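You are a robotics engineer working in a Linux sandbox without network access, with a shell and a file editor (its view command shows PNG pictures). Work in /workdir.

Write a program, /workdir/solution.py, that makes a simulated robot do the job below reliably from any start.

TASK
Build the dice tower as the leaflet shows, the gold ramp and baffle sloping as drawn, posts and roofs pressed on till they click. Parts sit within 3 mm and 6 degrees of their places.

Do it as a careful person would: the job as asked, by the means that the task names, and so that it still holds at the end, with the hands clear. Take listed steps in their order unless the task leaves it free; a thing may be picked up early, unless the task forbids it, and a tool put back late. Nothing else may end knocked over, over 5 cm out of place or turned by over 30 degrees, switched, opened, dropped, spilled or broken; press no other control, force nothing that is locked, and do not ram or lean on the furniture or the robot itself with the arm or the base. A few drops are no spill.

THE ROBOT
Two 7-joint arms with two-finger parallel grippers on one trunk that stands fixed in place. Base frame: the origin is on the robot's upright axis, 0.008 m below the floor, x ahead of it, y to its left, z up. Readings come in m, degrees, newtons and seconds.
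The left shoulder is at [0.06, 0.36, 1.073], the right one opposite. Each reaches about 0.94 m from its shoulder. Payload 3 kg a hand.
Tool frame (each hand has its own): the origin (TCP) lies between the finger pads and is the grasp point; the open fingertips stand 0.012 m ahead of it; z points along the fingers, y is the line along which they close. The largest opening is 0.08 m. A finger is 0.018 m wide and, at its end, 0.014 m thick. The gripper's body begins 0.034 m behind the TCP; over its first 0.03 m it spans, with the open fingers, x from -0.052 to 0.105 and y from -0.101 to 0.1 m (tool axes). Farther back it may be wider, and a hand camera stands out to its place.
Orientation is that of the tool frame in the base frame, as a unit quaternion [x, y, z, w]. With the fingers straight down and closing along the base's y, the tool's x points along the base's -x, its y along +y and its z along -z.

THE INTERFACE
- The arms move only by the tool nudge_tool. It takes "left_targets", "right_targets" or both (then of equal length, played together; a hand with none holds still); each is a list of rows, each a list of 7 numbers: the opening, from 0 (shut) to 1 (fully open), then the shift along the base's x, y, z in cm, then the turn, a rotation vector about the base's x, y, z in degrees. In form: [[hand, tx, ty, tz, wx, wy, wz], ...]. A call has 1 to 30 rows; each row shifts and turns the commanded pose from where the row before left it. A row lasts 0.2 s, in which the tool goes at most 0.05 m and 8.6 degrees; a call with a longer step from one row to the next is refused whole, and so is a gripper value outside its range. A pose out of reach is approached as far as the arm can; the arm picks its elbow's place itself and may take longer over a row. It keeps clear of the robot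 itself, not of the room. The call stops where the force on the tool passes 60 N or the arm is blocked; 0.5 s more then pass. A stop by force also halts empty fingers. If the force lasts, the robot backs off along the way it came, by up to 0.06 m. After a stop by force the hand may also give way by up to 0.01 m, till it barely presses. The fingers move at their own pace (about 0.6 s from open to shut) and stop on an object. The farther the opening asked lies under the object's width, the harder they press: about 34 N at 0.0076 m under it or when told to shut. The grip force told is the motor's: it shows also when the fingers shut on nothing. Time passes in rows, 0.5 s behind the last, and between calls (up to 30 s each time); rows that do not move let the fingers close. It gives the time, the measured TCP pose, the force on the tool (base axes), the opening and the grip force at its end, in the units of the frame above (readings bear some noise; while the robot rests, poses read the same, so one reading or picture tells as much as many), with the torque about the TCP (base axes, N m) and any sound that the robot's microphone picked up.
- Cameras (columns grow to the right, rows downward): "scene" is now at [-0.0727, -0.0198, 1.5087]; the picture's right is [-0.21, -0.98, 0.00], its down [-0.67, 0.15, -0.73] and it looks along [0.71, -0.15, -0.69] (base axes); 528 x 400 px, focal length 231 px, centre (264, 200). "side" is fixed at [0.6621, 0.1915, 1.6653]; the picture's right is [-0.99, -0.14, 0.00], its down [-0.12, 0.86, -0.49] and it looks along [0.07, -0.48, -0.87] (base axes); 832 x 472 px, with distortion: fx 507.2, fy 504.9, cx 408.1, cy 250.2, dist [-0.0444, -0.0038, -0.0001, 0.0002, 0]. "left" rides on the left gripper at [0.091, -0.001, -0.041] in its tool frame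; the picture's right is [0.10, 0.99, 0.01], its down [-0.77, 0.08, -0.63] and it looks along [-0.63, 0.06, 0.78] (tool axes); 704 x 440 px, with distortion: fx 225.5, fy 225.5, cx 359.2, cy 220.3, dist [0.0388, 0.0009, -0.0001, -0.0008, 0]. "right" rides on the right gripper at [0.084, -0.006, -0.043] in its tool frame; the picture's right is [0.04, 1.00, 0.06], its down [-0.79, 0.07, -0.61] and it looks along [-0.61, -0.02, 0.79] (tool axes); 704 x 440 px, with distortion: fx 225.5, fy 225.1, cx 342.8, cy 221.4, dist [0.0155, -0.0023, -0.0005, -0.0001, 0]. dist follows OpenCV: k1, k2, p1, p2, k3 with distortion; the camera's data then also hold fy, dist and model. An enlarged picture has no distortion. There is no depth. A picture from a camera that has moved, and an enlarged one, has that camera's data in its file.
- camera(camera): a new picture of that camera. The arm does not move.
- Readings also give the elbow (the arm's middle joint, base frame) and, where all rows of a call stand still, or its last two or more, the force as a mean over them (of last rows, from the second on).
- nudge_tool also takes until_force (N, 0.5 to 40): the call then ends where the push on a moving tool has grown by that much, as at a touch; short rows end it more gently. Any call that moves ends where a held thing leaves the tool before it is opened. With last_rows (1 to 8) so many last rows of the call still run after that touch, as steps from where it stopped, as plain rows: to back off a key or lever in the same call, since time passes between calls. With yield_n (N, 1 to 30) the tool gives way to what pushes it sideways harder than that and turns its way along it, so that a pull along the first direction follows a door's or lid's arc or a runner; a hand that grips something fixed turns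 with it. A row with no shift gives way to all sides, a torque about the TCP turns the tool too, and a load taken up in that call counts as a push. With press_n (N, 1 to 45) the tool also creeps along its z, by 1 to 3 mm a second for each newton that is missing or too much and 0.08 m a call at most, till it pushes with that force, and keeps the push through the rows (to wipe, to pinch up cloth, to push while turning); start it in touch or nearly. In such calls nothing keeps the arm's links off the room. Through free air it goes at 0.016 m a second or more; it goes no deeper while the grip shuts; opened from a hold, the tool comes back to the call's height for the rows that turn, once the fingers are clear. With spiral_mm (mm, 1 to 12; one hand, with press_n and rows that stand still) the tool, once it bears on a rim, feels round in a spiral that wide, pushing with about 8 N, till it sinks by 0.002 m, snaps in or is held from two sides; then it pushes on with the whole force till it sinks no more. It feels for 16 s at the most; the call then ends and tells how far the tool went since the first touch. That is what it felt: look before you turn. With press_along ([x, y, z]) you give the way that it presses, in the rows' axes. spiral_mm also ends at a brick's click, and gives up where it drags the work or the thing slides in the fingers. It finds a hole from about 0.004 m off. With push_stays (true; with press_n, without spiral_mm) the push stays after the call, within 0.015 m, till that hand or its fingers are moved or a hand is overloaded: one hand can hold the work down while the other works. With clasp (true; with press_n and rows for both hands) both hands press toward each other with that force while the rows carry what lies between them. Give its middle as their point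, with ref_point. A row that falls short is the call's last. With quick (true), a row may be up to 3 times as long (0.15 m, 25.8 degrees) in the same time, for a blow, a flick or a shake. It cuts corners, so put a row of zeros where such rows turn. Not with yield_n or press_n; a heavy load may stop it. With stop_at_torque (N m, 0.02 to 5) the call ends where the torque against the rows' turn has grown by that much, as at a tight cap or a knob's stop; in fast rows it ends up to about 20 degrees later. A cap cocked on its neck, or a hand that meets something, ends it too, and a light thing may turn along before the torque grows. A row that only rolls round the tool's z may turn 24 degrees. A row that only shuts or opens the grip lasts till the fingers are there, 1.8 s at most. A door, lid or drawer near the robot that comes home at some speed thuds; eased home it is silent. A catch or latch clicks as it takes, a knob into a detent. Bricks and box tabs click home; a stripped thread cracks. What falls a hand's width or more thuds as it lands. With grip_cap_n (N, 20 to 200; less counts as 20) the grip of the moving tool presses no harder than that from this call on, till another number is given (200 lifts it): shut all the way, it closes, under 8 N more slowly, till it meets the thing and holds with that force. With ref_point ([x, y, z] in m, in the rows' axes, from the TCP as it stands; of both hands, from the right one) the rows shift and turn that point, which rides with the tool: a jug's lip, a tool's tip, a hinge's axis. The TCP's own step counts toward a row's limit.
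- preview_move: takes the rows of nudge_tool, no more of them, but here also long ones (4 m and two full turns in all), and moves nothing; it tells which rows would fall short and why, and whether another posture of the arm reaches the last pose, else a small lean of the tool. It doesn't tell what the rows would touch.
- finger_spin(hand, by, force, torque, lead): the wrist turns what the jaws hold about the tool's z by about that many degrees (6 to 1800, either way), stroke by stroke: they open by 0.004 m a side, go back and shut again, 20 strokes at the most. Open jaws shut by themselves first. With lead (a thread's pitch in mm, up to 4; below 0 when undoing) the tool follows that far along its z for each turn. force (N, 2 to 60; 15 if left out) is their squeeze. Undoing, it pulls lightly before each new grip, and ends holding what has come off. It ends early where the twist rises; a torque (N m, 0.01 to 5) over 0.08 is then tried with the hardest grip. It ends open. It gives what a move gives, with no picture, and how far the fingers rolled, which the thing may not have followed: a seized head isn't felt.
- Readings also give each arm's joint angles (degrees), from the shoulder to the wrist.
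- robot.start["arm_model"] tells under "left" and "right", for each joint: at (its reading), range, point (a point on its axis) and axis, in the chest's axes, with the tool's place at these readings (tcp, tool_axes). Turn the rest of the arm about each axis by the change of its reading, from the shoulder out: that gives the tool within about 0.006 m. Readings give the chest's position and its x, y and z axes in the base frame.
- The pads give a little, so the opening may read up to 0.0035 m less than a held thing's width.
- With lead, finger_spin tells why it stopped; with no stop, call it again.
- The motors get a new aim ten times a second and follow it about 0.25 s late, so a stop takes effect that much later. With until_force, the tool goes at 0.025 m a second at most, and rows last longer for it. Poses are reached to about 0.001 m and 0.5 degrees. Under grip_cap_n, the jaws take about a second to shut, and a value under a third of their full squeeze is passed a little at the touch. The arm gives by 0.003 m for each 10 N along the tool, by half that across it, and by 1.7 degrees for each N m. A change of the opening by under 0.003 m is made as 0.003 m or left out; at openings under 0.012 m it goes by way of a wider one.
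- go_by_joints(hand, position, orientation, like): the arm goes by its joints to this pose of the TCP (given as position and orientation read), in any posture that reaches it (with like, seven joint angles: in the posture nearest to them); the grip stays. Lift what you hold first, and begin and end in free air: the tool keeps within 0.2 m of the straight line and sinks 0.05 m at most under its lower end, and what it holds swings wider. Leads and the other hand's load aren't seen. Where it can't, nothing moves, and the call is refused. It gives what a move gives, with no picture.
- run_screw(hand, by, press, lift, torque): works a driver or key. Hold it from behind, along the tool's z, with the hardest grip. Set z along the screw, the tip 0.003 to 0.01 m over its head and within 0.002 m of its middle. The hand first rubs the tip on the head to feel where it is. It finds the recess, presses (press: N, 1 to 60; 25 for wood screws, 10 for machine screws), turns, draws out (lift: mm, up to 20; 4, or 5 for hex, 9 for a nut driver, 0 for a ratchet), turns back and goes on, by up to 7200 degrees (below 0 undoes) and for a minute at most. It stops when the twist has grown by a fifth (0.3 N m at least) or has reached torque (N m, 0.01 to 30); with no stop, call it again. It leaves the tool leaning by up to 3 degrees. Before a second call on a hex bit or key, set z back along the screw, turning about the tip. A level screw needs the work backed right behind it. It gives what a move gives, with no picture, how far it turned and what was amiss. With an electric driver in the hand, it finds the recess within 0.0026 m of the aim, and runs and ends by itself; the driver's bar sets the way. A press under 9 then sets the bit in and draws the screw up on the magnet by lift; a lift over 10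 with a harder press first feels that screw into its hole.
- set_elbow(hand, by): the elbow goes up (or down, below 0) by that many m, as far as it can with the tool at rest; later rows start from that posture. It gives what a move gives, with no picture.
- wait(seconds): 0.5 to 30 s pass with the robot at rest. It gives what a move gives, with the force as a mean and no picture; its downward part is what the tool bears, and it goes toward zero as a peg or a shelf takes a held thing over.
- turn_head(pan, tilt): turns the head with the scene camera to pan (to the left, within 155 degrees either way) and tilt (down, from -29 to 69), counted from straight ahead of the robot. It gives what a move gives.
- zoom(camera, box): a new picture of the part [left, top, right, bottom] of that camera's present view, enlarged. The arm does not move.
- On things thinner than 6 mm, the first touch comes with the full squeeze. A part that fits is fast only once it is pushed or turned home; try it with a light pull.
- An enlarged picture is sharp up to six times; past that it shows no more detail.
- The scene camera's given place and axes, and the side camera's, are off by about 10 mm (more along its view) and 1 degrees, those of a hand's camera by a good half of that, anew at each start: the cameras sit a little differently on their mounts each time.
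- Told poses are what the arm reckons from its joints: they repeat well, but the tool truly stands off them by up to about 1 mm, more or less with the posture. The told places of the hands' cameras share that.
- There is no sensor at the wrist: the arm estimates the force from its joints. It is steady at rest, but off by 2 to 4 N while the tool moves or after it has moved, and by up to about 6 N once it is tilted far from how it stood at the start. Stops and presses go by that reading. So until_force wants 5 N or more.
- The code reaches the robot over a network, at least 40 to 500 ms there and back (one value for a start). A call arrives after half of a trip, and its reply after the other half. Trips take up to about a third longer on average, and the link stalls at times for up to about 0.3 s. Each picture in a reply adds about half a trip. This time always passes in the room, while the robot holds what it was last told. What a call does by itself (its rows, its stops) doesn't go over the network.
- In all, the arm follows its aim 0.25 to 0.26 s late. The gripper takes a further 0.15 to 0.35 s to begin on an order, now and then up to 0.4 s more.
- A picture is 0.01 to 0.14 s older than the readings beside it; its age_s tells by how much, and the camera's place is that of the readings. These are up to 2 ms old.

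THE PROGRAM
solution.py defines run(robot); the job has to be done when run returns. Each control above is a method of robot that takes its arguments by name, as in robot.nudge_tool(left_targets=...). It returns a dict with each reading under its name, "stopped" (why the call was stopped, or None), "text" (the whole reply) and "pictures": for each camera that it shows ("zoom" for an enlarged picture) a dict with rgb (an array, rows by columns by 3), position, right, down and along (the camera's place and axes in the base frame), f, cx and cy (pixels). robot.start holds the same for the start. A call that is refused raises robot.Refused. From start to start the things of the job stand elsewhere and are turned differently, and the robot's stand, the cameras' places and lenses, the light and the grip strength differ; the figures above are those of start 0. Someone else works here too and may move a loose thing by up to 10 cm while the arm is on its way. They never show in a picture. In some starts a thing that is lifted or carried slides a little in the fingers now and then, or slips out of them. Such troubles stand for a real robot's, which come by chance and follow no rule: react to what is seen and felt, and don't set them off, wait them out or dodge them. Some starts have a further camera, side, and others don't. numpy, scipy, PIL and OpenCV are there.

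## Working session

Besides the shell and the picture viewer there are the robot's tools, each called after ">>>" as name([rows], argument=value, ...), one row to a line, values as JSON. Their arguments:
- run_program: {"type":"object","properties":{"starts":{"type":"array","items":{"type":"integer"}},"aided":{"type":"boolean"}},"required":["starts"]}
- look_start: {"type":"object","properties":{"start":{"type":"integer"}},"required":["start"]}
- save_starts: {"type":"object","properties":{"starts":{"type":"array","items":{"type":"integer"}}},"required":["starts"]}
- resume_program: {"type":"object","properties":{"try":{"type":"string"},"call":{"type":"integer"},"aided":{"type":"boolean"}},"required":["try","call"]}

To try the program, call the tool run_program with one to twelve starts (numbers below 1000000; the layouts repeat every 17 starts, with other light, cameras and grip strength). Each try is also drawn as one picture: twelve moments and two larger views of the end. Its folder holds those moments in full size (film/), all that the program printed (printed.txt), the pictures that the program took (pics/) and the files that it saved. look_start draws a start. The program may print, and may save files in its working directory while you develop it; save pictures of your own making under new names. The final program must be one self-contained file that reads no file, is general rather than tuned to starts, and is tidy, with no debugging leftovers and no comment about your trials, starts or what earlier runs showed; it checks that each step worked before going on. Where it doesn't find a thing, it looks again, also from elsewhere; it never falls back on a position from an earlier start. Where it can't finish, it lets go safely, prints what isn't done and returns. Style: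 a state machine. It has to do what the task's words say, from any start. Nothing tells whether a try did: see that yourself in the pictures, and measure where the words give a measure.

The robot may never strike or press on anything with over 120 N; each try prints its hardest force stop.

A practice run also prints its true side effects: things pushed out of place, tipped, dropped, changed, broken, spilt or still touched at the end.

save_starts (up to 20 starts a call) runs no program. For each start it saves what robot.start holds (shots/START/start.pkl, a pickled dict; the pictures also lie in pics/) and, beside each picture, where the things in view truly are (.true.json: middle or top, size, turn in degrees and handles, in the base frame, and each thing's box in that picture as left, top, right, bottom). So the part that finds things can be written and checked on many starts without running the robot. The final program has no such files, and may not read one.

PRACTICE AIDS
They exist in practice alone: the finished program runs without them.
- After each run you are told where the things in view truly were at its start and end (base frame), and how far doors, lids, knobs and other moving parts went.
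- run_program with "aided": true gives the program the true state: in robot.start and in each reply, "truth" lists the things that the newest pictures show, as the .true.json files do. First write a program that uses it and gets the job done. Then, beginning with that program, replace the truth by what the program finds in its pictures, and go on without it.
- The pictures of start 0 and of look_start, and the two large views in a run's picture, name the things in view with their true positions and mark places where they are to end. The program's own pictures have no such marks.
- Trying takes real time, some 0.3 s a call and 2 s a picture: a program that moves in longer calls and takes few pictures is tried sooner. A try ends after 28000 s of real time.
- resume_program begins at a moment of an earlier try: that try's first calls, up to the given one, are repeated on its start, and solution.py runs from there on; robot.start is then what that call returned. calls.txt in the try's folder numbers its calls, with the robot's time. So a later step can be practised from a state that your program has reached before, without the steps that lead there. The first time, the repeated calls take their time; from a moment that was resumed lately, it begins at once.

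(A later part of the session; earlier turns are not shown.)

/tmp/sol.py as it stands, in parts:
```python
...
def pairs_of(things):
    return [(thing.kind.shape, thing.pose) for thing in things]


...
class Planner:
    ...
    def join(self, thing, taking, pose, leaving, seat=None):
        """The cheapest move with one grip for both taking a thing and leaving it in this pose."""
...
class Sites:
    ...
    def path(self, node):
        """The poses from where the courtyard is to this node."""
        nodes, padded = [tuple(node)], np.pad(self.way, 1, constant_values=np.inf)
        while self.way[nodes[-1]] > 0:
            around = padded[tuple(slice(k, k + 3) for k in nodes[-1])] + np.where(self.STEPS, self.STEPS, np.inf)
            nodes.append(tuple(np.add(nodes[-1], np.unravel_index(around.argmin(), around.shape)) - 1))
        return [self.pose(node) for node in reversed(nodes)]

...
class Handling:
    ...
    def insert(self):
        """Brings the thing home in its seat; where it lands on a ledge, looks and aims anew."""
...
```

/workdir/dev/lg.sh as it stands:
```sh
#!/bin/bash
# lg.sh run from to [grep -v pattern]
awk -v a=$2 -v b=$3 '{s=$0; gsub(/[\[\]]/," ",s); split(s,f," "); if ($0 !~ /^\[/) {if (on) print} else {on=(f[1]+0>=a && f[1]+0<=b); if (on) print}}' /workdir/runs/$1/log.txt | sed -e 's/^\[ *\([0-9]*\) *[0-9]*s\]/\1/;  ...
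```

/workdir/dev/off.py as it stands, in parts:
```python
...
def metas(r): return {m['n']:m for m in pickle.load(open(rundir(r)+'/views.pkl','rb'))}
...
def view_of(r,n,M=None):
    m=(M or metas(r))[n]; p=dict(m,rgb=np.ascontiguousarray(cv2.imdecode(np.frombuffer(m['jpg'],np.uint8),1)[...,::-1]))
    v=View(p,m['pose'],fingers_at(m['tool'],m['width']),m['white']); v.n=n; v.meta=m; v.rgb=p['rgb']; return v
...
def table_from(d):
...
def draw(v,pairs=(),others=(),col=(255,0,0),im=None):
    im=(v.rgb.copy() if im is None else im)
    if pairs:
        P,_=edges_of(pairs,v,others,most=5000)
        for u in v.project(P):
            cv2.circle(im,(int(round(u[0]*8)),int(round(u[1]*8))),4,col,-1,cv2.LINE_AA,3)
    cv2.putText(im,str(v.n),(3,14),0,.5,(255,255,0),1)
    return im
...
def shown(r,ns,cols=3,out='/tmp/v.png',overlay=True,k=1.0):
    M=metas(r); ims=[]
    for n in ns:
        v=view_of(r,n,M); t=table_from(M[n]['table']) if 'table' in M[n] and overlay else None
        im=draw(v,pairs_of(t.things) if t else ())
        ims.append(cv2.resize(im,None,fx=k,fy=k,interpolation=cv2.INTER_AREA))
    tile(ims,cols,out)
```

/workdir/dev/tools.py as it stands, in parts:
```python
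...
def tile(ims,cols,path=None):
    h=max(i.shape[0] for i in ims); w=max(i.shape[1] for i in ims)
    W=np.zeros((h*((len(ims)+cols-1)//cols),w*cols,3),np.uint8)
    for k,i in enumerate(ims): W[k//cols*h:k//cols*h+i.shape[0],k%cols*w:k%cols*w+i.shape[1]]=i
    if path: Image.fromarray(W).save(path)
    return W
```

```bash
cd /workdir && ls runs | tr '\n' ' '; echo; for f in runs/0[01]*/log.txt; do a=$(grep -c "SLIDE" $f); b=$(grep -c "does not slide" $f); [ $a -gt 0 ] && echo -n "$(echo $f | cut -d/ -f2):$a/$b "; done; echo; python3 - <<'E'
import pickle,numpy as np,glob
np.set_printoptions(suppress=True,precision=1,linewidth=200)
for r in sorted(glob.glob('/workdir/runs/02[13]_*')):
    T=pickle.load(open(r+'/trace.pkl','rb')); out=[]
    for n,(name,side,k,x) in T.items():
        if k.get('until_force')==16 and len(k[side+'_targets'])>12 and 5<x[side+'_width']*1000<7:
            rows=np.array(k[side+'_targets']); p=T[n-1][3]
            out.append('%d%s z%.1f F%s T%s%s'%(n,side[0],x[side+'_position'][2]*1000-p[side+'_position'][2]*1000,np.array(x[side+'_contact_force']),np.array(x[side+'_torque']),' STOP' if x['stopped'] else ''))
    print(r[-8:],' | '.join(' '.join(o.split()) for o in out))
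E
```

```text
002_start0 003_start0 004_start0 005_start0 007_start17 007_start34 008_start17 009_start0 009_start16 009_start26 010_start0 010_start16 010_start26 011_start0 011_start26 012_start0 012_start26 013_start0 013_start1 013_start10 013_start11 013_start12 013_start2 013_start3 013_start4 013_start5 013_start6 013_start7 013_start8 014_start0 015_start0 015_start5 015_start6 015_start9 016_start1 016_start10 016_start11 016_start12 016_start13 016_start14 016_start15 016_start16 016_start2 016_start3 016_start7 016_start8 017_start16 018_start0 018_start14 018_start3 018_start8 019_start16 019_start2 019_start4 019_start8 020_start1 020_start10 020_start12 020_start13 020_start15 020_start2 020_start5 020_start7 021_start20 021_start22 021_start23 021_start24 021_start25 021_start27 021_start28 021_start29 021_start30 021_start31 021_start32 021_start43 023_start1 023_start11 023_start12 023_start13 023_start3 023_start6 023_start7 023_start9 
015_start0:1/0 015_start5:1/0 015_start6:1/0 015_start9:1/0 016_start1:1/0 016_start10:1/0 016_start11:1/0 016_start12:1/0 016_start13:1/0 016_start14:1/0 016_start15:1/0 016_start16:1/0 016_start2:1/0 016_start3:1/0 016_start8:1/0 019_start16:1/0 019_start2:1/0 019_start4:1/0 019_start8:1/1 
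_start20 97r z1.4 F[-2.2 0. 0.7] T[ 0.1 -0.1 -0.2] | 98r z0.3 F[-0.2 -1.1 -2.7] T[ 0.3 0.1 -0.2] | 99r z0.5 F[-2.4 -0.6 -4.4] T[ 0.4 -0.1 -0.4] | 162r z0.0 F[-1.7 0.6 -0.5] T[ 0.4 -0.3 0. ]
_start22 75r z4.1 F[-0.3 -1.9 -2.9] T[ 0.1 -0.1 0.1] | 76r z-1.0 F[ 0.1 -1.1 -3.9] T[-0. -0.1 0.1]
_start23 93r z0.9 F[-0.8 -1.5 -1.9] T[ 0.1 -0. 0. ] | 94r z0.1 F[-2.2 -2.1 -0.4] T[ 0.3 -0.2 0. ] | 95r z-0.1 F[-1.8 -3.2 0.3] T[ 0.5 -0.1 -0.1]
_start24 
_start25 91r z1.6 F[-0.3 -0.8 -0.7] T[ 0.1 -0.1 0.1] | 92r z-0.2 F[-0.7 0.7 -3.7] T[ 0.1 -0.1 0.2]
_start27 98r z1.1 F[-0.4 0.3 -4.8] T[ 0.1 0.1 -0.1] | 99r z0.5 F[-0.4 -0.2 -5.9] T[0.2 0.2 0. ]
_start28 97r z1.8 F[ 1. 0.5 -3.7] T[-0.3 -0.1 0.3] | 98r z0.9 F[ 0.1 -0.5 -3.8] T[ 0. -0.4 -0.1] | 99r z-0.3 F[-0.3 0.1 -4.7] T[-0.3 -0.4 0. ]
_start29 83r z1.9 F[ 1.4 -1.2 -7.6] T[-0.1 0.5 0.1] | 84r z-0.2 F[ 1.2 -0.6 -8.2] T[-0. 0.5 0. ] | 85r z2.0 F[ 0.3 -0.1 -6.8] T[0.2 0.4 0.1]
_start30 87r z0.2 F[ 0.2 -3.4 -0.2] T[ 0.1 -0.3 -0.2] | 88r z0.4 F[ 3.7 -2.1 -0.8] T[ 0.6 0.4 -0. ]
_start31 79r z1.2 F[-0.7 0.1 -6.7] T[-0.1 0.4 0. ] | 80r z0.3 F[-1. -0.8 -6. ] T[0.2 0.3 0. ] | 81r z-0.1 F[-1.7 -1.3 -6.1] T[ 0.4 0.2 -0. ]
_start32 99r z3.3 F[ 0.8 2. -4.6] T[-0.3 0.4 0.2] | 100r z0.1 F[-0.7 0.5 -2.9] T[-0.1 0.1 0.2] | 101r z-0.2 F[-0.5 -0.5 -3.1] T[0.1 0. 0.3]
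_start43 81r z1.0 F[ 2.2 -0.8 -7.2] T[0.1 0.2 0.1] | 82r z0.2 F[ 1.6 -1. -0.8] T[-0.1 -0.1 -0.2] | 83r z0.6 F[-0.1 -2.5 0.1] T[ 0.9 0. -0.1]
3_start1 86r z4.3 F[ 0.8 0.9 -1.8] T[-0.2 -0.1 -0.3] | 87r z-0.8 F[-0.5 -1.8 -2.3] T[ 0.1 -0. 0. ]
_start11 96r z-0.2 F[-3.4 3. -6.9] T[0. 0.1 0.3] | 97r z0.5 F[-2.1 -1.3 -4.9] T[-0.3 -0.6 -0.2] | 98r z0.0 F[ 0. 1.7 -5.2] T[-0.4 0. 0.2] | 99r z0.1 F[ 0.9 1. -9.9] T[-0.2 0.3 -0.2]
_start12 81r z1.3 F[ 2. -0.9 0.4] T[ 0. -0.4 -0.3] | 82r z0.5 F[ 1.6 -3.9 1.9] T[-0.3 -0.5 -0.4] | 83r z0.1 F[-3.1 1.1 0.7] T[-0.2 -0.1 -0.3] STOP
_start13 79r z1.1 F[ 0.4 -2.2 0.9] T[0.4 0.2 0. ] | 80r z0.4 F[ 2.7 -1.8 0.9] T[0.8 0.1 0.1]
3_start3 89r z2.9 F[ 2.5 -1.1 -6.8] T[0.1 0.8 0.1] | 90r z0.7 F[ 0.4 -0.9 -6.3] T[ 0.4 0.5 -0. ] | 91r z-0.7 F[ 1.7 -1.2 -6.9] T[0.6 0.4 0. ]
3_start6 123r z-0.2 F[-1.6 0.1 -0.1] T[-0.1 -0. -0.5] STOP | 161r z1.6 F[ 2.4 -0.4 -1.7] T[ 0.1 0.1 -0.2] | 162r z-0.1 F[-4.4 0.7 -0.7] T[ 0.3 0.1 -0.5] STOP | 197r z0.8 F[-3.8 1.1 -0.7] T[ 0.1 0.2 -0.3] STOP | 230l z0.1 F[-1.4 1. 1.1] T[ 0.4 0.1 -0. ] STOP
3_start7 
3_start9 98r z-0.1 F[-3.9 -2.1 1.1] T[ 0.2 0. -0.1] STOP | 165r z0.9 F[ 4.3 -2.6 -1.1] T[-0.6 -0.1 -0.2] | 166r z0.4 F[-0.3 -3.9 0.1] T[-0.2 -0.4 -0.2] | 167r z-0.2 F[ 0.4 2.4 -0.5] T[0.8 0.3 0.2] STOP | 200l z0.7 F[-6.4 3.6 0.7] T[-0.6 0.1 -0.3] STOP
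```

```bash
cd /workdir && ls runs/023_start6/film; python3 - <<'E'
import sys; sys.path.insert(0,'/workdir/dev')
from off import *
shown('023_start6',[115,127,166,201,234,271],3,'/tmp/v.png',overlay=False,k=0.7)
E
```

```text
00_0s.png
01_25s.png
02_93s.png
03_160s.png
04_201s.png
05_274s.png
06_413s.png
07_554s.png
08_685s.png
09_882s.png
10_1227s.png
11_1396s.png
```

View /tmp/v.png

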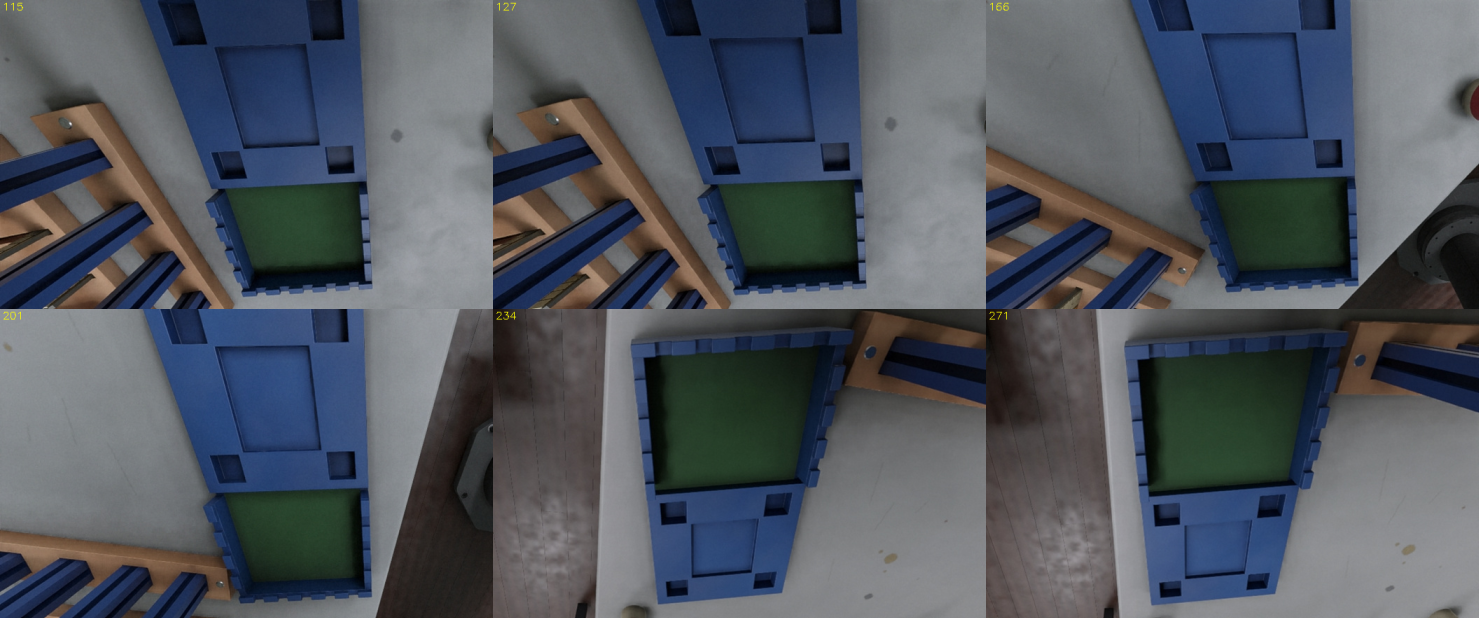

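```bash
cd /workdir && cat dev/sub.py; dev/lg.sh 023_start1 398 500 "sight (roof|crown|baffle|ramp|court)" | head -40; echo ...; dev/lg.sh 023_start1 835 1000 "sight (roof|crown|baffle|ramp|court)" | head -50; echo; dev/lg.sh 023_start9 724 860 "sight (roof|crown|baffle|ramp|court)" | head -40
```

```text
def sub(f,a,b):
    import glob
    f=glob.glob('/workdir/src/%s*'%f)[0] if f[:2].isdigit() else '/workdir/'+f
    s=open(f).read(); assert s.count(a)==1,(f,a,s.count(a)); open(f,'w').write(s.replace(a,b))
def between(f,a,b,new):
    import glob
    f=glob.glob('/workdir/src/%s*'%f)[0] if f[:2].isdigit() else '/workdir/'+f
    s=open(f).read(); i=s.index(a); j=s.index(b,i) if b else len(s)
    open(f,'w').write(s[:i]+new+s[j:])
398 FORCED DROP gate wall
400 ! heard: thud
401 carry_over TROUBLE the fingers do not hold the gate wall shares [0.6 0.59 0.54]
401 TROUBLE the fingers do not hold the gate wall
401 RECOVER 
419 likeliest [(np.float64(0.74), [797.0, 167.0, 766.0], 67)]
419 likeliest [(np.float64(0.76), [798.0, 167.0, 766.0], 67)]
432 likeliest [(np.float64(0.63), [797.0, 166.0, 764.0], 67)]
432 SEEK gate wall [779. 163. 917.] [774.5 164.3 754.2] yaw 6.5 tilt 67.0 T [-0.2 0.4 2.8] yaw 0.5 tilt 67/67.0
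447 CHOOSE_SITE 
447 TAKE gate wall by left width 64 lean -60 cost 26.0 [-37. 0. 0.] shallow
449 sight gate wall [0.11 0.72 0.86 0.02] 0.88 [0.86] T [0.6 1.2 3.] yaw 0.5 tilt 67/67.0
451 UNSEEN gate wall [-0. 0. 0. 0.] 0.0 [0.31] T [0.6 1.2 3.] yaw 0.5 tilt 67/67.0
451 grasp TROUBLE the gate wall is not where it was shares [0.31 0. 0.]
451 TROUBLE the gate wall is not where it was
451 RECOVER 
468 likeliest [(np.float64(0.76), [798.0, 167.0, 766.0], 67)]
468 likeliest [(np.float64(0.76), [798.0, 167.0, 766.0], 67)]
481 likeliest [(np.float64(0.59), [797.0, 166.0, 764.0], 67)]
481 SEEK gate wall [798. 167. 764.] [774.5 164.2 754.] yaw 6.8 tilt 67.0 T [-0.1 0.4 2.5] yaw 0.8 tilt 67/67.0
496 CHOOSE_SITE 
496 TAKE gate wall by left width 64 lean -60 cost 26.0 [-37. 0. 0.] shallow
498 sight gate wall [0.02 0.71 0.68 0.04] 0.94 [0.96] T [0.5 1.2 2.8] yaw 0.9 tilt 67/67.0
500 UNSEEN gate wall [0. 0. 0. 0.] 0.0 [0.36] T [0.5 1.2 2.8] yaw 0.9 tilt 67/67.0
500 grasp TROUBLE the gate wall is not where it was shares [0.36 0.34 0.]
500 TROUBLE the gate wall is not where it was
500 RECOVER 
...
843 likeliest [(np.float64(0.62), [794.0, 258.0, 741.0], 90)]
843 SEEK gate wall [780. 267. 760.] [772.9 270.6 740.5] yaw -108.4 tilt 89.9 T [0.1 -0.5 3.6] yaw 11.6 tilt 90/89.9
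858 CHOOSE_SITE 
858 TAKE gate wall by left width 64 lean +75 cost 63.4 aside [806.7 349.5 738.1] yaw -120.0 tilt 90.0 shallow
860 sight gate wall [-0.24 -0.22 0.54 -0.] 0.78 [0.77] T [0.4 -1. 3.8] yaw 11.4 tilt 90/89.9
862 sight gate wall [0.37 -0.04 -2.13 0.] 0.6 [0.61] T [-1.5 0. 3.5] yaw 11.5 tilt 90/89.9
864 ! row 5
866 grasped width 63.4/64.4 [0.65 0. -2.57 0. 0.04 0.] [2.2 0.5 0.]
867 SET_DOWN 
868 ! stopped in row 4 (left hand): the held thing left the tool; the commanded pose is now the measured one
868 carry_over TROUBLE the fingers do not hold the gate wall shares [0.61 0.48 0.39]
868 TROUBLE the fingers do not hold the gate wall
868 RECOVER 
873 ! row 9
891 likeliest [(np.float64(0.76), [865.0, 288.0, 743.0], 91)]
891 likeliest [(np.float64(0.77), [865.0, 288.0, 743.0], 92)]
904 likeliest [(np.float64(0.6), [865.0, 288.0, 740.0], 90)]
904 SEEK gate wall [793. 260. 740.] [844.6 301. 740.4] yaw 14.4 tilt 89.8 T [-0.8 0. 3.5] yaw -43.6 tilt 90/89.8
919 CHOOSE_SITE 
919 TAKE gate wall by left width 64 lean +80 cost 61.5 aside [806.7 349.4 738.1] yaw -120.0 tilt 90.0 shallow
921 sight gate wall [-0.18 -0.23 0.22 0.] 0.73 [0.73] T [-0.7 -0.3 3.7] yaw -43.6 tilt 90/89.8
923 sight gate wall [1.48 -0.02 -0.99 0.] 0.68 [0.58] T [-1.6 0.2 2.2] yaw -43.5 tilt 90/89.8
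927 ! row 5
929 grasped width 63.5/64.4 [-0.37 0. -1.34 0. 0.08 0.] [2.3 0.2 2.4]
930 SET_DOWN 
932 in hand [-0.52 -0.56 -1.02 0.11 0.16 0.] [0.82, 0.76, 0.68] w 63.5 T [0.5 2.2 1.4] yaw -14.8 tilt 90/90.0
935 ! row 11
938 RECOVER 
955 likeliest [(np.float64(0.75), [794.0, 326.0, 742.0], 89)]
955 likeliest [(np.float64(0.75), [794.0, 326.0, 742.0], 91)]
968 likeliest [(np.float64(0.62), [794.0, 326.0, 740.0], 90)]
968 SEEK gate wall [794. 328. 738.] [805.9 347. 740.6] yaw 18.0 tilt 90.5 T [-0.2 -0.3 3.3] yaw -42.0 tilt 90/90.5
983 CHOOSE_SITE 
983 TAKE gate wall by left width 64 lean +45 cost 16.4 [-37. 0. 0.] shallow
985 sight gate wall [-0.36 -0.79 0.52 0.] 0.66 [0.69] T [-1.1 -0.4 3.7] yaw -42.0 tilt 90/90.5
987 sight gate wall [0.4 -0.13 -0.47 -0.] 0.67 [0.62] T [-0.9 0.1 3.3] yaw -41.7 tilt 90/90.5
991 grasped width 63.4/64.4 [2.27 0. -1.89 0. 0.2 0.] [3.4 0. 2.4]
993 ! stopped in row 5 (left hand): the held thing left the tool; the commanded pose is now the measured one
993 carry_over TROUBLE the fingers do not hold the gate wall shares [0.62 0.52 0.48]
993 TROUBLE the fingers do not hold the gate wall
993 RECOVER 
997 ! row 9

724 FORCED DROP window wall
726 ! heard: thud
727 carry_over TROUBLE the fingers do not hold the window wall shares [0.87 0.51 0.51]
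727 TROUBLE the fingers do not hold the window wall
727 RECOVER 
745 likeliest []
745 likeliest []
745 SEEK window wall [707. 98. 932.] False T [94.3 106.6 154.8] yaw 1.6 tilt 0/0.2
758 likeliest [(np.float64(0.51), [934.0, 5.0, 784.0], 7)]
758 likeliest [(np.float64(0.5), [934.0, 3.0, 784.0], 6)]
771 likeliest []
771 SEEK window wall [877. 98. 932.] False T [94.3 106.6 154.8] yaw 1.6 tilt 0/0.2
784 likeliest []
784 likeliest []
784 SEEK window wall [792. 245. 932.] False T [94.3 106.6 154.8] yaw 1.6 tilt 0/0.2
797 likeliest []
797 likeliest []
797 SEEK window wall [622. 245. 932.] False T [94.3 106.6 154.8] yaw 1.6 tilt 0/0.2
810 likeliest [(np.float64(0.46), [614.0, -87.0, 825.0], 1)]
810 likeliest [(np.float64(0.52), [615.0, -87.0, 823.0], 1)]
824 likeliest []
824 SEEK window wall [537. 98. 932.] False T [94.3 106.6 154.8] yaw 1.6 tilt 0/0.2
837 likeliest []
837 likeliest []
837 SEEK window wall [622. -50. 932.] False T [94.3 106.6 154.8] yaw 1.6 tilt 0/0.2
850 likeliest [(np.float64(0.47), [914.0, -27.0, 780.0], 40)]
850 likeliest [(np.float64(0.48), [917.0, -26.0, 770.0], 43)]
```

```bash
cd /workdir && grep -n "def \|^class " src/60_scout.py src/35_search.py src/30_vision.py | cut -c1-150; sed -n '/def cruising/,/def calibrate/p' src/60_scout.py | head -90
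```

```text
src/60_scout.py:9:def flat_shifts(reach, step):
src/60_scout.py:13:def small_yaws(reach, step):
src/60_scout.py:17:def patches(mask, bridge=0):
src/60_scout.py:25:def area_of(points):
src/60_scout.py:29:def colour_match(things, view, others):
src/60_scout.py:42:class Crew:
src/60_scout.py:45:    def __init__(self, robot):
src/60_scout.py:51:    def cruising(self, tool, load=()):
src/60_scout.py:56:    def travel(self, arm, goal, load=()):
src/60_scout.py:63:    def park(self, arm):
src/60_scout.py:67:    def _go_over(self, arm, goal, load=()):
src/60_scout.py:75:    def vantage(self, arm, point, heading=0, distance=290, slants=(18, 34)):
src/60_scout.py:87:    def nearest_arm(self, point):
src/60_scout.py:90:    def views_of(self, corners, headings, arm=None, margin=15, **how):
src/60_scout.py:96:    def overviews(self, near=None):
src/60_scout.py:107:    def calibrate(self, arm):
src/60_scout.py:135:    def _pads_seen(self, arm):
src/60_scout.py:139:    def find_courtyard(self):
src/60_scout.py:150:    def _courtyard_at(kit, arm, wide, pixels):
src/60_scout.py:167:    def _measure_courtyard(self, kit, arm, pose, eye):
src/60_scout.py:169:        def placed(values):
src/60_scout.py:194:    def find_leaflet(self):
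src/60_scout.py:213:    def stocked(self, kind, pose):
src/60_scout.py:221:    def hunt(self, wanted, near):
src/60_scout.py:230:    def spot(self, wanted, arm, wide):
src/60_scout.py:248:    def _identify(self, kinds, arm, ground):
src/60_scout.py:258:    def _recognise(self, kind, view, ground):
src/60_scout.py:281:    def inspect_racks(self):
src/60_scout.py:309:    def _warmth(self, wall, views, across, heights):
src/60_scout.py:319:    def find_front(self):
src/60_scout.py:341:    def survey(self):
src/60_scout.py:357:    def sight(self, arm, thing, reach=10, twist=6):
src/60_scout.py:372:    def visits(self, thing, **how):
src/60_scout.py:381:    def views_round(self, corners, margin, slants):
src/60_scout.py:386:    def sees_seated(self, arm, thing):
src/60_scout.py:392:    def roll_call(self, doubtful):
src/60_scout.py:402:    def comb(self, part):
src/60_scout.py:409:    def seek(self, thing, near):
src/60_scout.py:428:    def _guesses(self, thing, views, floor):
src/60_scout.py:445:    def _likeliest(self, thing, poses, views, *search):
src/60_scout.py:457:    def _confirm(self, thing, poses):
src/35_search.py:9:def even_directions(count):
src/35_search.py:19:def attitudes(kind, play=7.0):
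src/35_search.py:28:def edges_in_space(views, floor, others):
src/35_search.py:30:    def agreement(scores):
src/35_search.py:46:def votes(kind, points, scores, level):
src/35_search.py:72:def coloured_spot(views, colour, floor, others):
src/35_search.py:83:def cube(reach, step):
src/35_search.py:90:def polish(kind, poses, views, others, twists, shifts, reaches):
src/35_search.py:99:def has_room(shape, pose, others, level):
src/35_search.py:106:def settled(shape, pose, level):
src/30_vision.py:10:class View:
src/30_vision.py:13:    def __init__(self, picture, pose, blockers=(), white=1.0):
src/30_vision.py:26:    def _gaps_to_edges(self, dx, dy):
src/30_vision.py:39:    def eye(self):
src/30_vision.py:42:    def flatten(self, points):
src/30_vision.py:46:    def project(self, points):
src/30_vision.py:49:    def shows(self, pixels, margin=3):
src/30_vision.py:52:    def on_level(self, pixels, z):
src/30_vision.py:58:    def sample(self, pixels, image=None):
src/30_vision.py:64:    def coloured(self, colour):
src/30_vision.py:70:    def stencil(self, colour):
src/30_vision.py:76:    def covered(self, pairs, grow=0):
src/30_vision.py:86:    def per_mm(self, point):
src/30_vision.py:89:    def closeness(self, to_camera, points, tangents, tolerance):
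src/30_vision.py:97:    def without(self, pairs):
src/30_vision.py:108:    def nearness(self):
src/30_vision.py:112:    def lookup(self, layer, points):
src/30_vision.py:118:    def edges_near(self, pixels, normals, reach):
src/30_vision.py:134:def visible_edges(shape, pose, view, others=()):
src/30_vision.py:148:def edges_of(pairs, view, others=(), most=700):
src/30_vision.py:160:def pixels_and_normals(view, to_camera, points, tangents):
src/30_vision.py:167:def adjust(sightings, spread, reaches):
src/30_vision.py:199:def all_moved(change, pairs):
src/30_vision.py:203:def refit(pairs, views, others, frame, spread, reaches=(2.0, 1.4, 1.0, 0.6, 0.4)):
src/30_vision.py:208:    def change(values):
src/30_vision.py:220:def presence(pair, views, others):
src/30_vision.py:225:def least_presence(pairs, views, others):
src/30_vision.py:229:def sweep(pairs, views, others, pivot, twists, shifts, tolerance, keep):
src/30_vision.py:248:def distinct(scored, pivot, apart, keep):
src/30_vision.py:260:def fits(pairs, views, others, frame, spread, guesses, reaches=(3.0, 2.0, 1.4, 1.0, 0.6, 0.4)):
    def cruising(self, tool, load=()):
        """The tool's pose raised or lowered till it and its load, given in its frame, just clear everything."""
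        lowest = carry(tool, np.vstack([BODY.corners, FINGER.corners, *load]))[:, 2].min()
        return shift(z=self.table.ceiling - lowest) @ tool if self.table else tool

    def travel(self, arm, goal, load=()):
        """Clears the other arm away, then goes up, across and down to the goal."""
        for other in self.out - {arm}:
            self.park(other)
        self.out.add(arm)
        return self._go_over(arm, goal, load)

    def park(self, arm):
        self._go_over(arm, arm.station(370, 110))
        self.out.discard(arm)

    def _go_over(self, arm, goal, load=()):
        start = arm.pose
        height = max(self.cruising(pose, load)[2, 3] for pose in [start] + arm.between(start, goal, 200))
        up, over = (shift(z=max(height - pose[2, 3], 0)) @ pose for pose in (start, goal))
        step = 28 if len(load) else 45
        return arm.follow(arm.between(start, up, step) + [up] + arm.between(up, over, step) + [over]
                          + arm.between(over, goal, 12) + [goal])

    def vantage(self, arm, point, heading=0, distance=290, slants=(18, 34)):
        """A pose from which the arm's camera sees the point, with the hand turned by heading; or None."""
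        terrain = Terrain(self.table.things, self.table.level)
        for lean, slant in itertools.product((0, 15, 30), slants):
            attitude = turn(z=arm.bearing(point)) @ turn(y=-lean) @ turn(z=heading) @ DOWN
            seen_at = place_of(arm.mount) + carry(turn(y=-slant), [0, 0, distance])
            tool = shift(*point - carry(attitude, seen_at)) @ attitude
            tool = max(tool, self.cruising(tool), key=lambda pose: pose[2, 3])
            if arm.strain(tool) < np.inf and not terrain.rises(arm, tool, FULLY_OPEN).any():
                return tool
        return None

    def nearest_arm(self, point):
        return min(self.arms, key=lambda arm: length(point - arm.shoulder) + 60 * (arm not in self.out))

    def views_of(self, corners, headings, arm=None, margin=15, **how):
        middle = (corners.min(0) + corners.max(0)) / 2
        arm = arm or self.nearest_arm(middle)
        poses = [self.vantage(arm, middle, heading, **how) for heading in headings]
        return [arm.look(corners, margin) for pose in poses if pose is not None and self.travel(arm, pose)]

    def overviews(self, near=None):
        """Yields arms and their whole views from station to station, first round and second."""
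        right, left = self.arms
        for ahead, offsets in ((530, (-260, -20, 210)), (640, (-330, -130, 110)), (450, (-330, -130, 110))):
            stations = [(arm, arm.station(ahead, offset)) for arm in (right, left) for offset in offsets]
            if near is not None:
                stations.sort(key=lambda station: abs(station[1][1, 3] - near[1]))
            for arm, pose in stations:
                self.travel(arm, pose)
                yield arm, arm.look()

    def calibrate(self, arm):
```

```bash
cd /workdir && sed -n '341,465p' src/60_scout.py; cat src/35_search.py
```

```text
    def survey(self):
        for arm in reversed(self.arms):
            self.calibrate(arm)
        self.find_courtyard()
        self.find_leaflet()
        kit = self.table.kit
        missing = self.hunt([kit.post_rack] + 2 * [kit.wall_rack] + [kit.baffle, kit.ramp, kit.crown] + 4 * [kit.roof],
                            near=place_of(self.arms[0].station(0, 400)))
        if missing and missing[0] not in kit.parts:
            raise Trouble(f'the {missing[0].name} is nowhere to be seen')
        self.inspect_racks()
        self.find_front()
        for kind in missing:
            self.table.things.append(Thing(kind, self.table.courtyard.pose))
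            self.comb(self.table.things[-1])

    def sight(self, arm, thing, reach=10, twist=6):
        """Looks at a thing and what stands with it, and corrects their place by up to about so much, if they are there."""
        group = self.table.group(thing)
        views = [arm.look(corners_of(group), reach + 2)]
        pairs, others, middle = pairs_of(group), pairs_of(self.table.all_but(*group)), group[0].middle
        step = np.sqrt(reach / 10)
        guesses = sweep(pairs, views, others, middle, small_yaws(twist, step), flat_shifts(reach, step), 1.5 * step, 3)
        change, share = refit(pairs, views, others, shift(*middle), ON_TABLE)
        farther, better = fits(pairs, views, others, shift(*middle), ON_TABLE, guesses, (2 * step, 2, 1.4, 1, 0.6, 0.4))[0]
        if better > share + 0.05:
            change, share = farther, better - 0.1
        for each in group if share > 0.42 else ():
            each.pose = change @ each.pose
        return share > 0.42

    def visits(self, thing, **how):
        """Yields an arm each time that its camera has come to another side of a thing."""
        arm = self.nearest_arm(thing.middle)
        arm.opening = FULLY_OPEN
        for heading in (0, -90, 90):
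            pose = self.vantage(arm, thing.middle, heading, **how)
            if pose is not None and self.travel(arm, pose):
                yield arm

    def views_round(self, corners, margin, slants):
        arm = self.nearest_arm(corners.mean(0))
        arm.opening = FULLY_OPEN
        return self.views_of(corners, np.array([100, 45, -15, -75, -135, -190]) * arm.outward, arm, margin, slants=slants)

    def sees_seated(self, arm, thing):
        """Whether a part shows in its seat, from where the arm is or else from another side."""
        others = pairs_of(self.table.all_but(thing))
        return any(self.sight(each, thing) and presence(*pairs_of([thing]), [each.look(thing.corners)], others) > 0.5
                   for each in itertools.chain([arm], self.visits(thing)))

    def roll_call(self, doubtful):
        """Looks at everything again and seeks the parts that aren't there; the doubtful one in any case."""
        table, courtyard = self.table, self.table.courtyard
        if not any(self.sight(arm, courtyard, 120, 45) and self.sight(arm, courtyard)
                   for arm in self.visits(courtyard, distance=360)):
            raise Trouble('the courtyard is not found again')
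        for part in sorted(table.loose(*table.kit.parts), key=lambda part: part is not doubtful):
            if part is doubtful or not (part.rack or any(self.sight(arm, part) for arm in self.visits(part))):
                self.comb(part)

    def comb(self, part):
        """Seeks a part from field to field, outward from where it is thought to be."""
        fields = part.middle + np.vstack([np.zeros(3), ring(170, 0, sides=6), ring(330, 0, sides=12), ring(490, 0, sides=18)])
        on_table = carry(inverse(self.table.front), fields)[:, 0] > -60
        if not any(self.seek(part, field) for field in fields[on_table]):
            raise Trouble(f'the {part.kind.name} is nowhere to be seen')

    def seek(self, thing, near):
        """Looks for a part, however it lies, in the field round a point. Returns whether it is there."""
        table, kind = self.table, thing.kind
        middle = np.r_[near[:2], table.level]
        views = self.views_round(middle + box(-100, 100, -100, 100, 0, 40), 0, (22, 34))
        if len(views) < 3:
            return False
        poses = self._guesses(thing, views, middle + flat_shifts(130, CELL / 2))
        poses += [thing.pose] + [table.courtyard.pose @ seat.pose for seat in table.open_seats() if seat.kind is kind]
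        found = self._likeliest(thing, poses, views, [np.eye(4)], cube(12, 1.5), (3, 2, 1.4, 1, 0.7))
        found = self._likeliest(thing, distinct(found, kind.shape.middle, 4, 5), views, *FINE_SEARCH)
        for _ in range(2):
            places = np.reshape([carry(pose, kind.shape.middle) for _, pose in found], (-1, 3))
            here = length(places - places[:1]) < 30
            if found and self._confirm(thing, distinct(itertools.compress(found, here), kind.shape.middle, 3, 3)):
                return True
            found = list(itertools.compress(found, ~here))
        return False

    def _guesses(self, thing, views, floor):
        """Rough poses of a part over a floor: by its colour for a roof, which has few edges, else by those."""
        table, kind = self.table, thing.kind
        others = pairs_of(table.all_but(thing))
        if kind is table.kit.roof:
            poses = []
            for known in (others, [pair for pair in others if pair[0] is kind.shape]):
                spot = coloured_spot(views, kind.colour, floor[::3], known)
                pose = shift(*spot - kind.shape.middle)
                changes = sweep([(kind.shape, pose)], views, others, spot, attitudes(kind, 5), cube(8, 2), 2, 6)
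                poses += [change @ pose for change in changes]
            return poses
        points, scores = edges_in_space(views, floor, others)
        voted = list(votes(kind, points, scores, table.level)) if len(points) else []
        upright = [vote for vote in voted if tilt_of(vote[1]) < 25]
        return distinct(voted, kind.shape.middle, 9, 8) + distinct(upright, kind.shape.middle, 9, 3)

    def _likeliest(self, thing, poses, views, *search):
        """Plausible fits from near these poses with their merits, the best first."""
        kind, others = thing.kind, pairs_of(self.table.all_but(thing))
        found = []
        for share, pose in polish(kind, poses, views, others, *search):
            if share > 0.35 and has_room(kind.shape, pose, others, self.table.level):
                each = np.mean([presence((kind.shape, pose), [view], others) for view in views])
                fills = [colour_match([Thing(kind, pose)], view, others)[0] for view in views if kind.colour]
                merit = (share + each) / 2 - tilt_of(pose) / 2500 - max(0.8 - max(fills, default=1), 0)
                found.append((merit, pose))
        return sorted((fit for fit in found if fit[0] > 0.42), key=lambda fit: -fit[0])

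    def _confirm(self, thing, poses):
        """Settles the thing's pose from close by. Returns whether it is there."""
        shape = thing.kind.shape
        views = self.views_round(carry(poses[0], shape.corners), 18, (38, 28))
        poses.append(poses[0] @ about(shape.middle, turn(y=180)))
        merit, pose = next(iter(self._likeliest(thing, poses, views, *FINE_SEARCH)), (0, None))
        if merit > 0.55:
            thing.pose, thing.rack, thing.stray = settled(shape, pose, self.table.level), None, True
        return merit > 0.55


# ------------------------------------------------- searching in three dimensions

CELL = 3.0
HIGHEST_REST = 60.0


def even_directions(count):
    """Unit vectors spread evenly over the sphere, the upper half first."""
    z = 1 - (2 * np.arange(count) + 1) / count
    angles = np.arange(count) * np.pi * (3 - np.sqrt(5))
    return np.c_[np.sqrt(1 - z * z) * np.cos(angles), np.sqrt(1 - z * z) * np.sin(angles), z]


COURSES = even_directions(200)[:100]


def attitudes(kind, play=7.0):
    """Turns that cover every way in which a kind can lie, so close that its corners move by about play."""
    spins = int(np.ceil(2 * np.pi * length(kind.shape.corners[:, :2]).max() / play / len(kind.turns)))
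    for up in even_directions(int(4 * np.pi * (kind.shape.radius / play) ** 2)):
        x = unit(np.cross(up, [0, 0, 1]))
        for spin in range(spins):
            yield frame_of(np.zeros(3), x, np.cross(up, x)) @ turn(z=360 * spin / spins / len(kind.turns))


def edges_in_space(views, floor, others):
    """The points over a floor, off the other things, at which most views see an edge, and how well for each course."""
    def agreement(scores):
        return np.sort(scores, axis=0)[-max(3, round(0.65 * len(views))):].mean(0)

    views = [view.without(others) for view in views]
    layers = (floor + [0, 0, height] for height in np.arange(2, 140, CELL / 2))
    points = np.vstack([layer[agreement([view.lookup(view.nearness, layer) for view in views]) > 0.6] for layer in layers])
    for shape, pose in others:
        near = np.flatnonzero(length(points - carry(pose, shape.middle)) < shape.radius + 2)
        points = np.delete(points, near[shape.distance(carry(inverse(pose), points[near])) < 1.8], axis=0)
    scores = np.vstack([
        agreement([view.closeness(inverse(view.pose), some[:, None, None], COURSES[:, None], 2) for view in views])
        for some in np.array_split(points, 1 + len(points) // 2000)])
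    sure = scores.max(1, initial=0) > 0.55
    return points[sure], scores[sure]


def votes(kind, points, scores, level):
    """For each attitude of a kind, the most of its upper edges that fall on edges in space, and in which pose."""
    shape = kind.shape
    origin = np.r_[points[:, :2].min(0) - shape.radius, level] - 3 * CELL
    cells = ((points - origin) / CELL).round().astype(int)
    size = np.r_[(cells.max(0) + cells.min(0))[:2] + 1, int((HIGHEST_REST + 2 * shape.radius) / CELL) + 50]
    strides = np.array([1, size[0], size[0] * size[1]])
    volume = np.zeros((len(COURSES), size.prod()), np.uint8)
    point, course = np.nonzero(scores > 0.5)
    for step in grid(*[span(1, 1)] * 3).astype(int):
        nearness = np.clip(1.5 - length(origin + CELL * (cells + step) - points) / 4, 0, 1)
        merit = nearness[point] * np.minimum(14 * (scores[point, course] - 0.4), 5)
        np.maximum.at(volume, (course, (cells[point] + step) @ strides), merit.round().astype(np.uint8))
    for attitude in attitudes(kind):
        upper = np.flatnonzero((np.maximum(shape.face_a @ attitude[2, :3], shape.face_b @ attitude[2, :3]) > -0.15)
                               & ~shape.hollow & ~shape.smooth & ~shape.drawn)
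        some = upper[np.linspace(0, len(upper) - 1, 50).astype(int)]
        offsets = (carry(attitude, shape.points[some] - shape.middle) / CELL).round().astype(int) @ strides
        first = round(3 - carry(attitude, shape.corners - shape.middle)[:, 2].min() / CELL) * strides[2]
        tally = np.zeros(int(HIGHEST_REST / CELL) * strides[2], np.uint8)
        for course, offset in zip(abs(carry(attitude, shape.tangents[some]) @ COURSES.T).argmax(1), first + offsets):
            tally += volume[course, offset:offset + len(tally)]
        middle = origin + CELL * np.array(np.unravel_index(first + tally.argmax(), size, order='F'))
        yield int(tally.max()), shift(*middle) @ attitude @ shift(*-shape.middle)


def coloured_spot(views, colour, floor, others):
    """The point over a floor that the most views see in a colour, where no other thing accounts for that."""
    points = np.vstack([floor + [0, 0, height] for height in np.arange(CELL, 140, CELL)])
    tally = np.zeros(len(points))
    for view in views:
        mask = view.coloured(colour) & ~view.covered(others, 3)
        share = cv2.GaussianBlur(mask.astype(np.float32), (0, 0), 4 * view.per_mm(floor.mean(0)))
        tally += view.lookup(share, points)
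    return points[tally.argmax()]


def cube(reach, step):
    return grid(*[span(reach, step)] * 3)


FINE_SEARCH = [turn(*twist) for twist in cube(6, 3)], cube(3, 1), (1.4, 1, 0.7, 0.5)


def polish(kind, poses, views, others, twists, shifts, reaches):
    """Yields the shares of edges and the poses of fits from near each of these poses."""
    for pose in poses:
        pairs, middle = [(kind.shape, pose)], carry(pose, kind.shape.middle)
        guesses = sweep(pairs, views, others, middle, twists, shifts, 1.2, 3)
        for change, share in fits(pairs, views, others, shift(*middle), (4, 4, 4, 6, 6, 6), guesses, reaches):
            yield share, change @ pose


def has_room(shape, pose, others, level):
    """Whether a shape can be in this pose without sinking into the table or into another."""
    core = carry(pose, (shape.points[::4] + shape.middle) / 2)
    return (carry(pose, shape.corners)[:, 2].min() > level - 3
            and all((other.distance(carry(inverse(at), core)) < 0.3).mean() < 0.25 for other, at in others))


def settled(shape, pose, level):
    """The pose laid flat on the table if it nearly is so, else as it is."""
    axis = pose[:3, abs(pose[2, :3]).argmax()]
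    tip = np.degrees(np.cross(axis * np.sign(axis[2]), UP))
    flat = about(carry(pose, shape.middle), turn(*tip)) @ pose
    gap = carry(flat, shape.corners)[:, 2].min() - level
    return shift(z=-gap) @ flat if length(tip) < 250 / shape.radius and abs(gap) < 1.5 else pose
```

```bash
cd /workdir && python3 - <<'E'
import sys; sys.path.insert(0,'/workdir/dev')
from off import *
ims=[]
for r,ns in (('023_start1',[449,451,862]),('023_start9',[730,737,790])):
    M=metas(r)
    for n in ns:
        n=min(M,key=lambda k:abs(k-n))
        v=view_of(r,n,M); t=table_from(M[n]['table'])
        im=draw(v,pairs_of([x for x in t.things if x.kind.name=='gate wall']) if r.endswith('1') else ())
        ims.append(cv2.resize(im,None,fx=.7,fy=.7,interpolation=cv2.INTER_AREA))
tile(ims,3,'/tmp/v.png')
M=metas('023_start9')
for n in sorted(M):
    if 727<n<800:
        print(n,[(np.round(np.array(x['centre'])*1000).tolist(),x['tilt']) for x in M[n]['truth'] if x['name']=='window wall' and x['tilt']>5],end='; ')
E
```

```text
732 [([677.0, 234.0, 738.0], 90)]; 733 [([677.0, 234.0, 738.0], 90)]; 735 [([677.0, 234.0, 738.0], 90)]; 737 [([677.0, 234.0, 738.0], 90)]; 739 [([677.0, 234.0, 738.0], 90)]; 741 [([677.0, 234.0, 738.0], 90)]; 743 [([677.0, 234.0, 738.0], 90)]; 745 [([677.0, 234.0, 738.0], 90)]; 748 [([677.0, 234.0, 738.0], 90)]; 750 [([677.0, 234.0, 738.0], 90)]; 752 [([677.0, 234.0, 738.0], 90)]; 754 [([677.0, 234.0, 738.0], 90)]; 756 [([677.0, 234.0, 738.0], 90)]; 758 [([677.0, 234.0, 738.0], 90)]; 761 [([677.0, 234.0, 738.0], 90)]; 763 [([677.0, 234.0, 738.0], 90)]; 765 [([677.0, 234.0, 738.0], 90)]; 767 [([677.0, 234.0, 738.0], 90)]; 769 [([677.0, 234.0, 738.0], 90)]; 771 [([677.0, 234.0, 738.0], 90)]; 774 [([677.0, 234.0, 738.0], 90)]; 776 [([677.0, 234.0, 738.0], 90)]; 778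 [([677.0, 234.0, 738.0], 90)]; 780 [([677.0, 234.0, 738.0], 90)]; 782 [([677.0, 234.0, 738.0], 90)]; 784 [([677.0, 234.0, 738.0], 90)]; 787 [([677.0, 234.0, 738.0], 90)]; 789 [([677.0, 234.0, 738.0], 90)]; 791 [([677.0, 234.0, 738.0], 90)]; 793 [([677.0, 234.0, 738.0], 90)]; 795 [([677.0, 234.0, 738.0], 90)]; 797 [([677.0, 234.0, 738.0], 90)]; 
```

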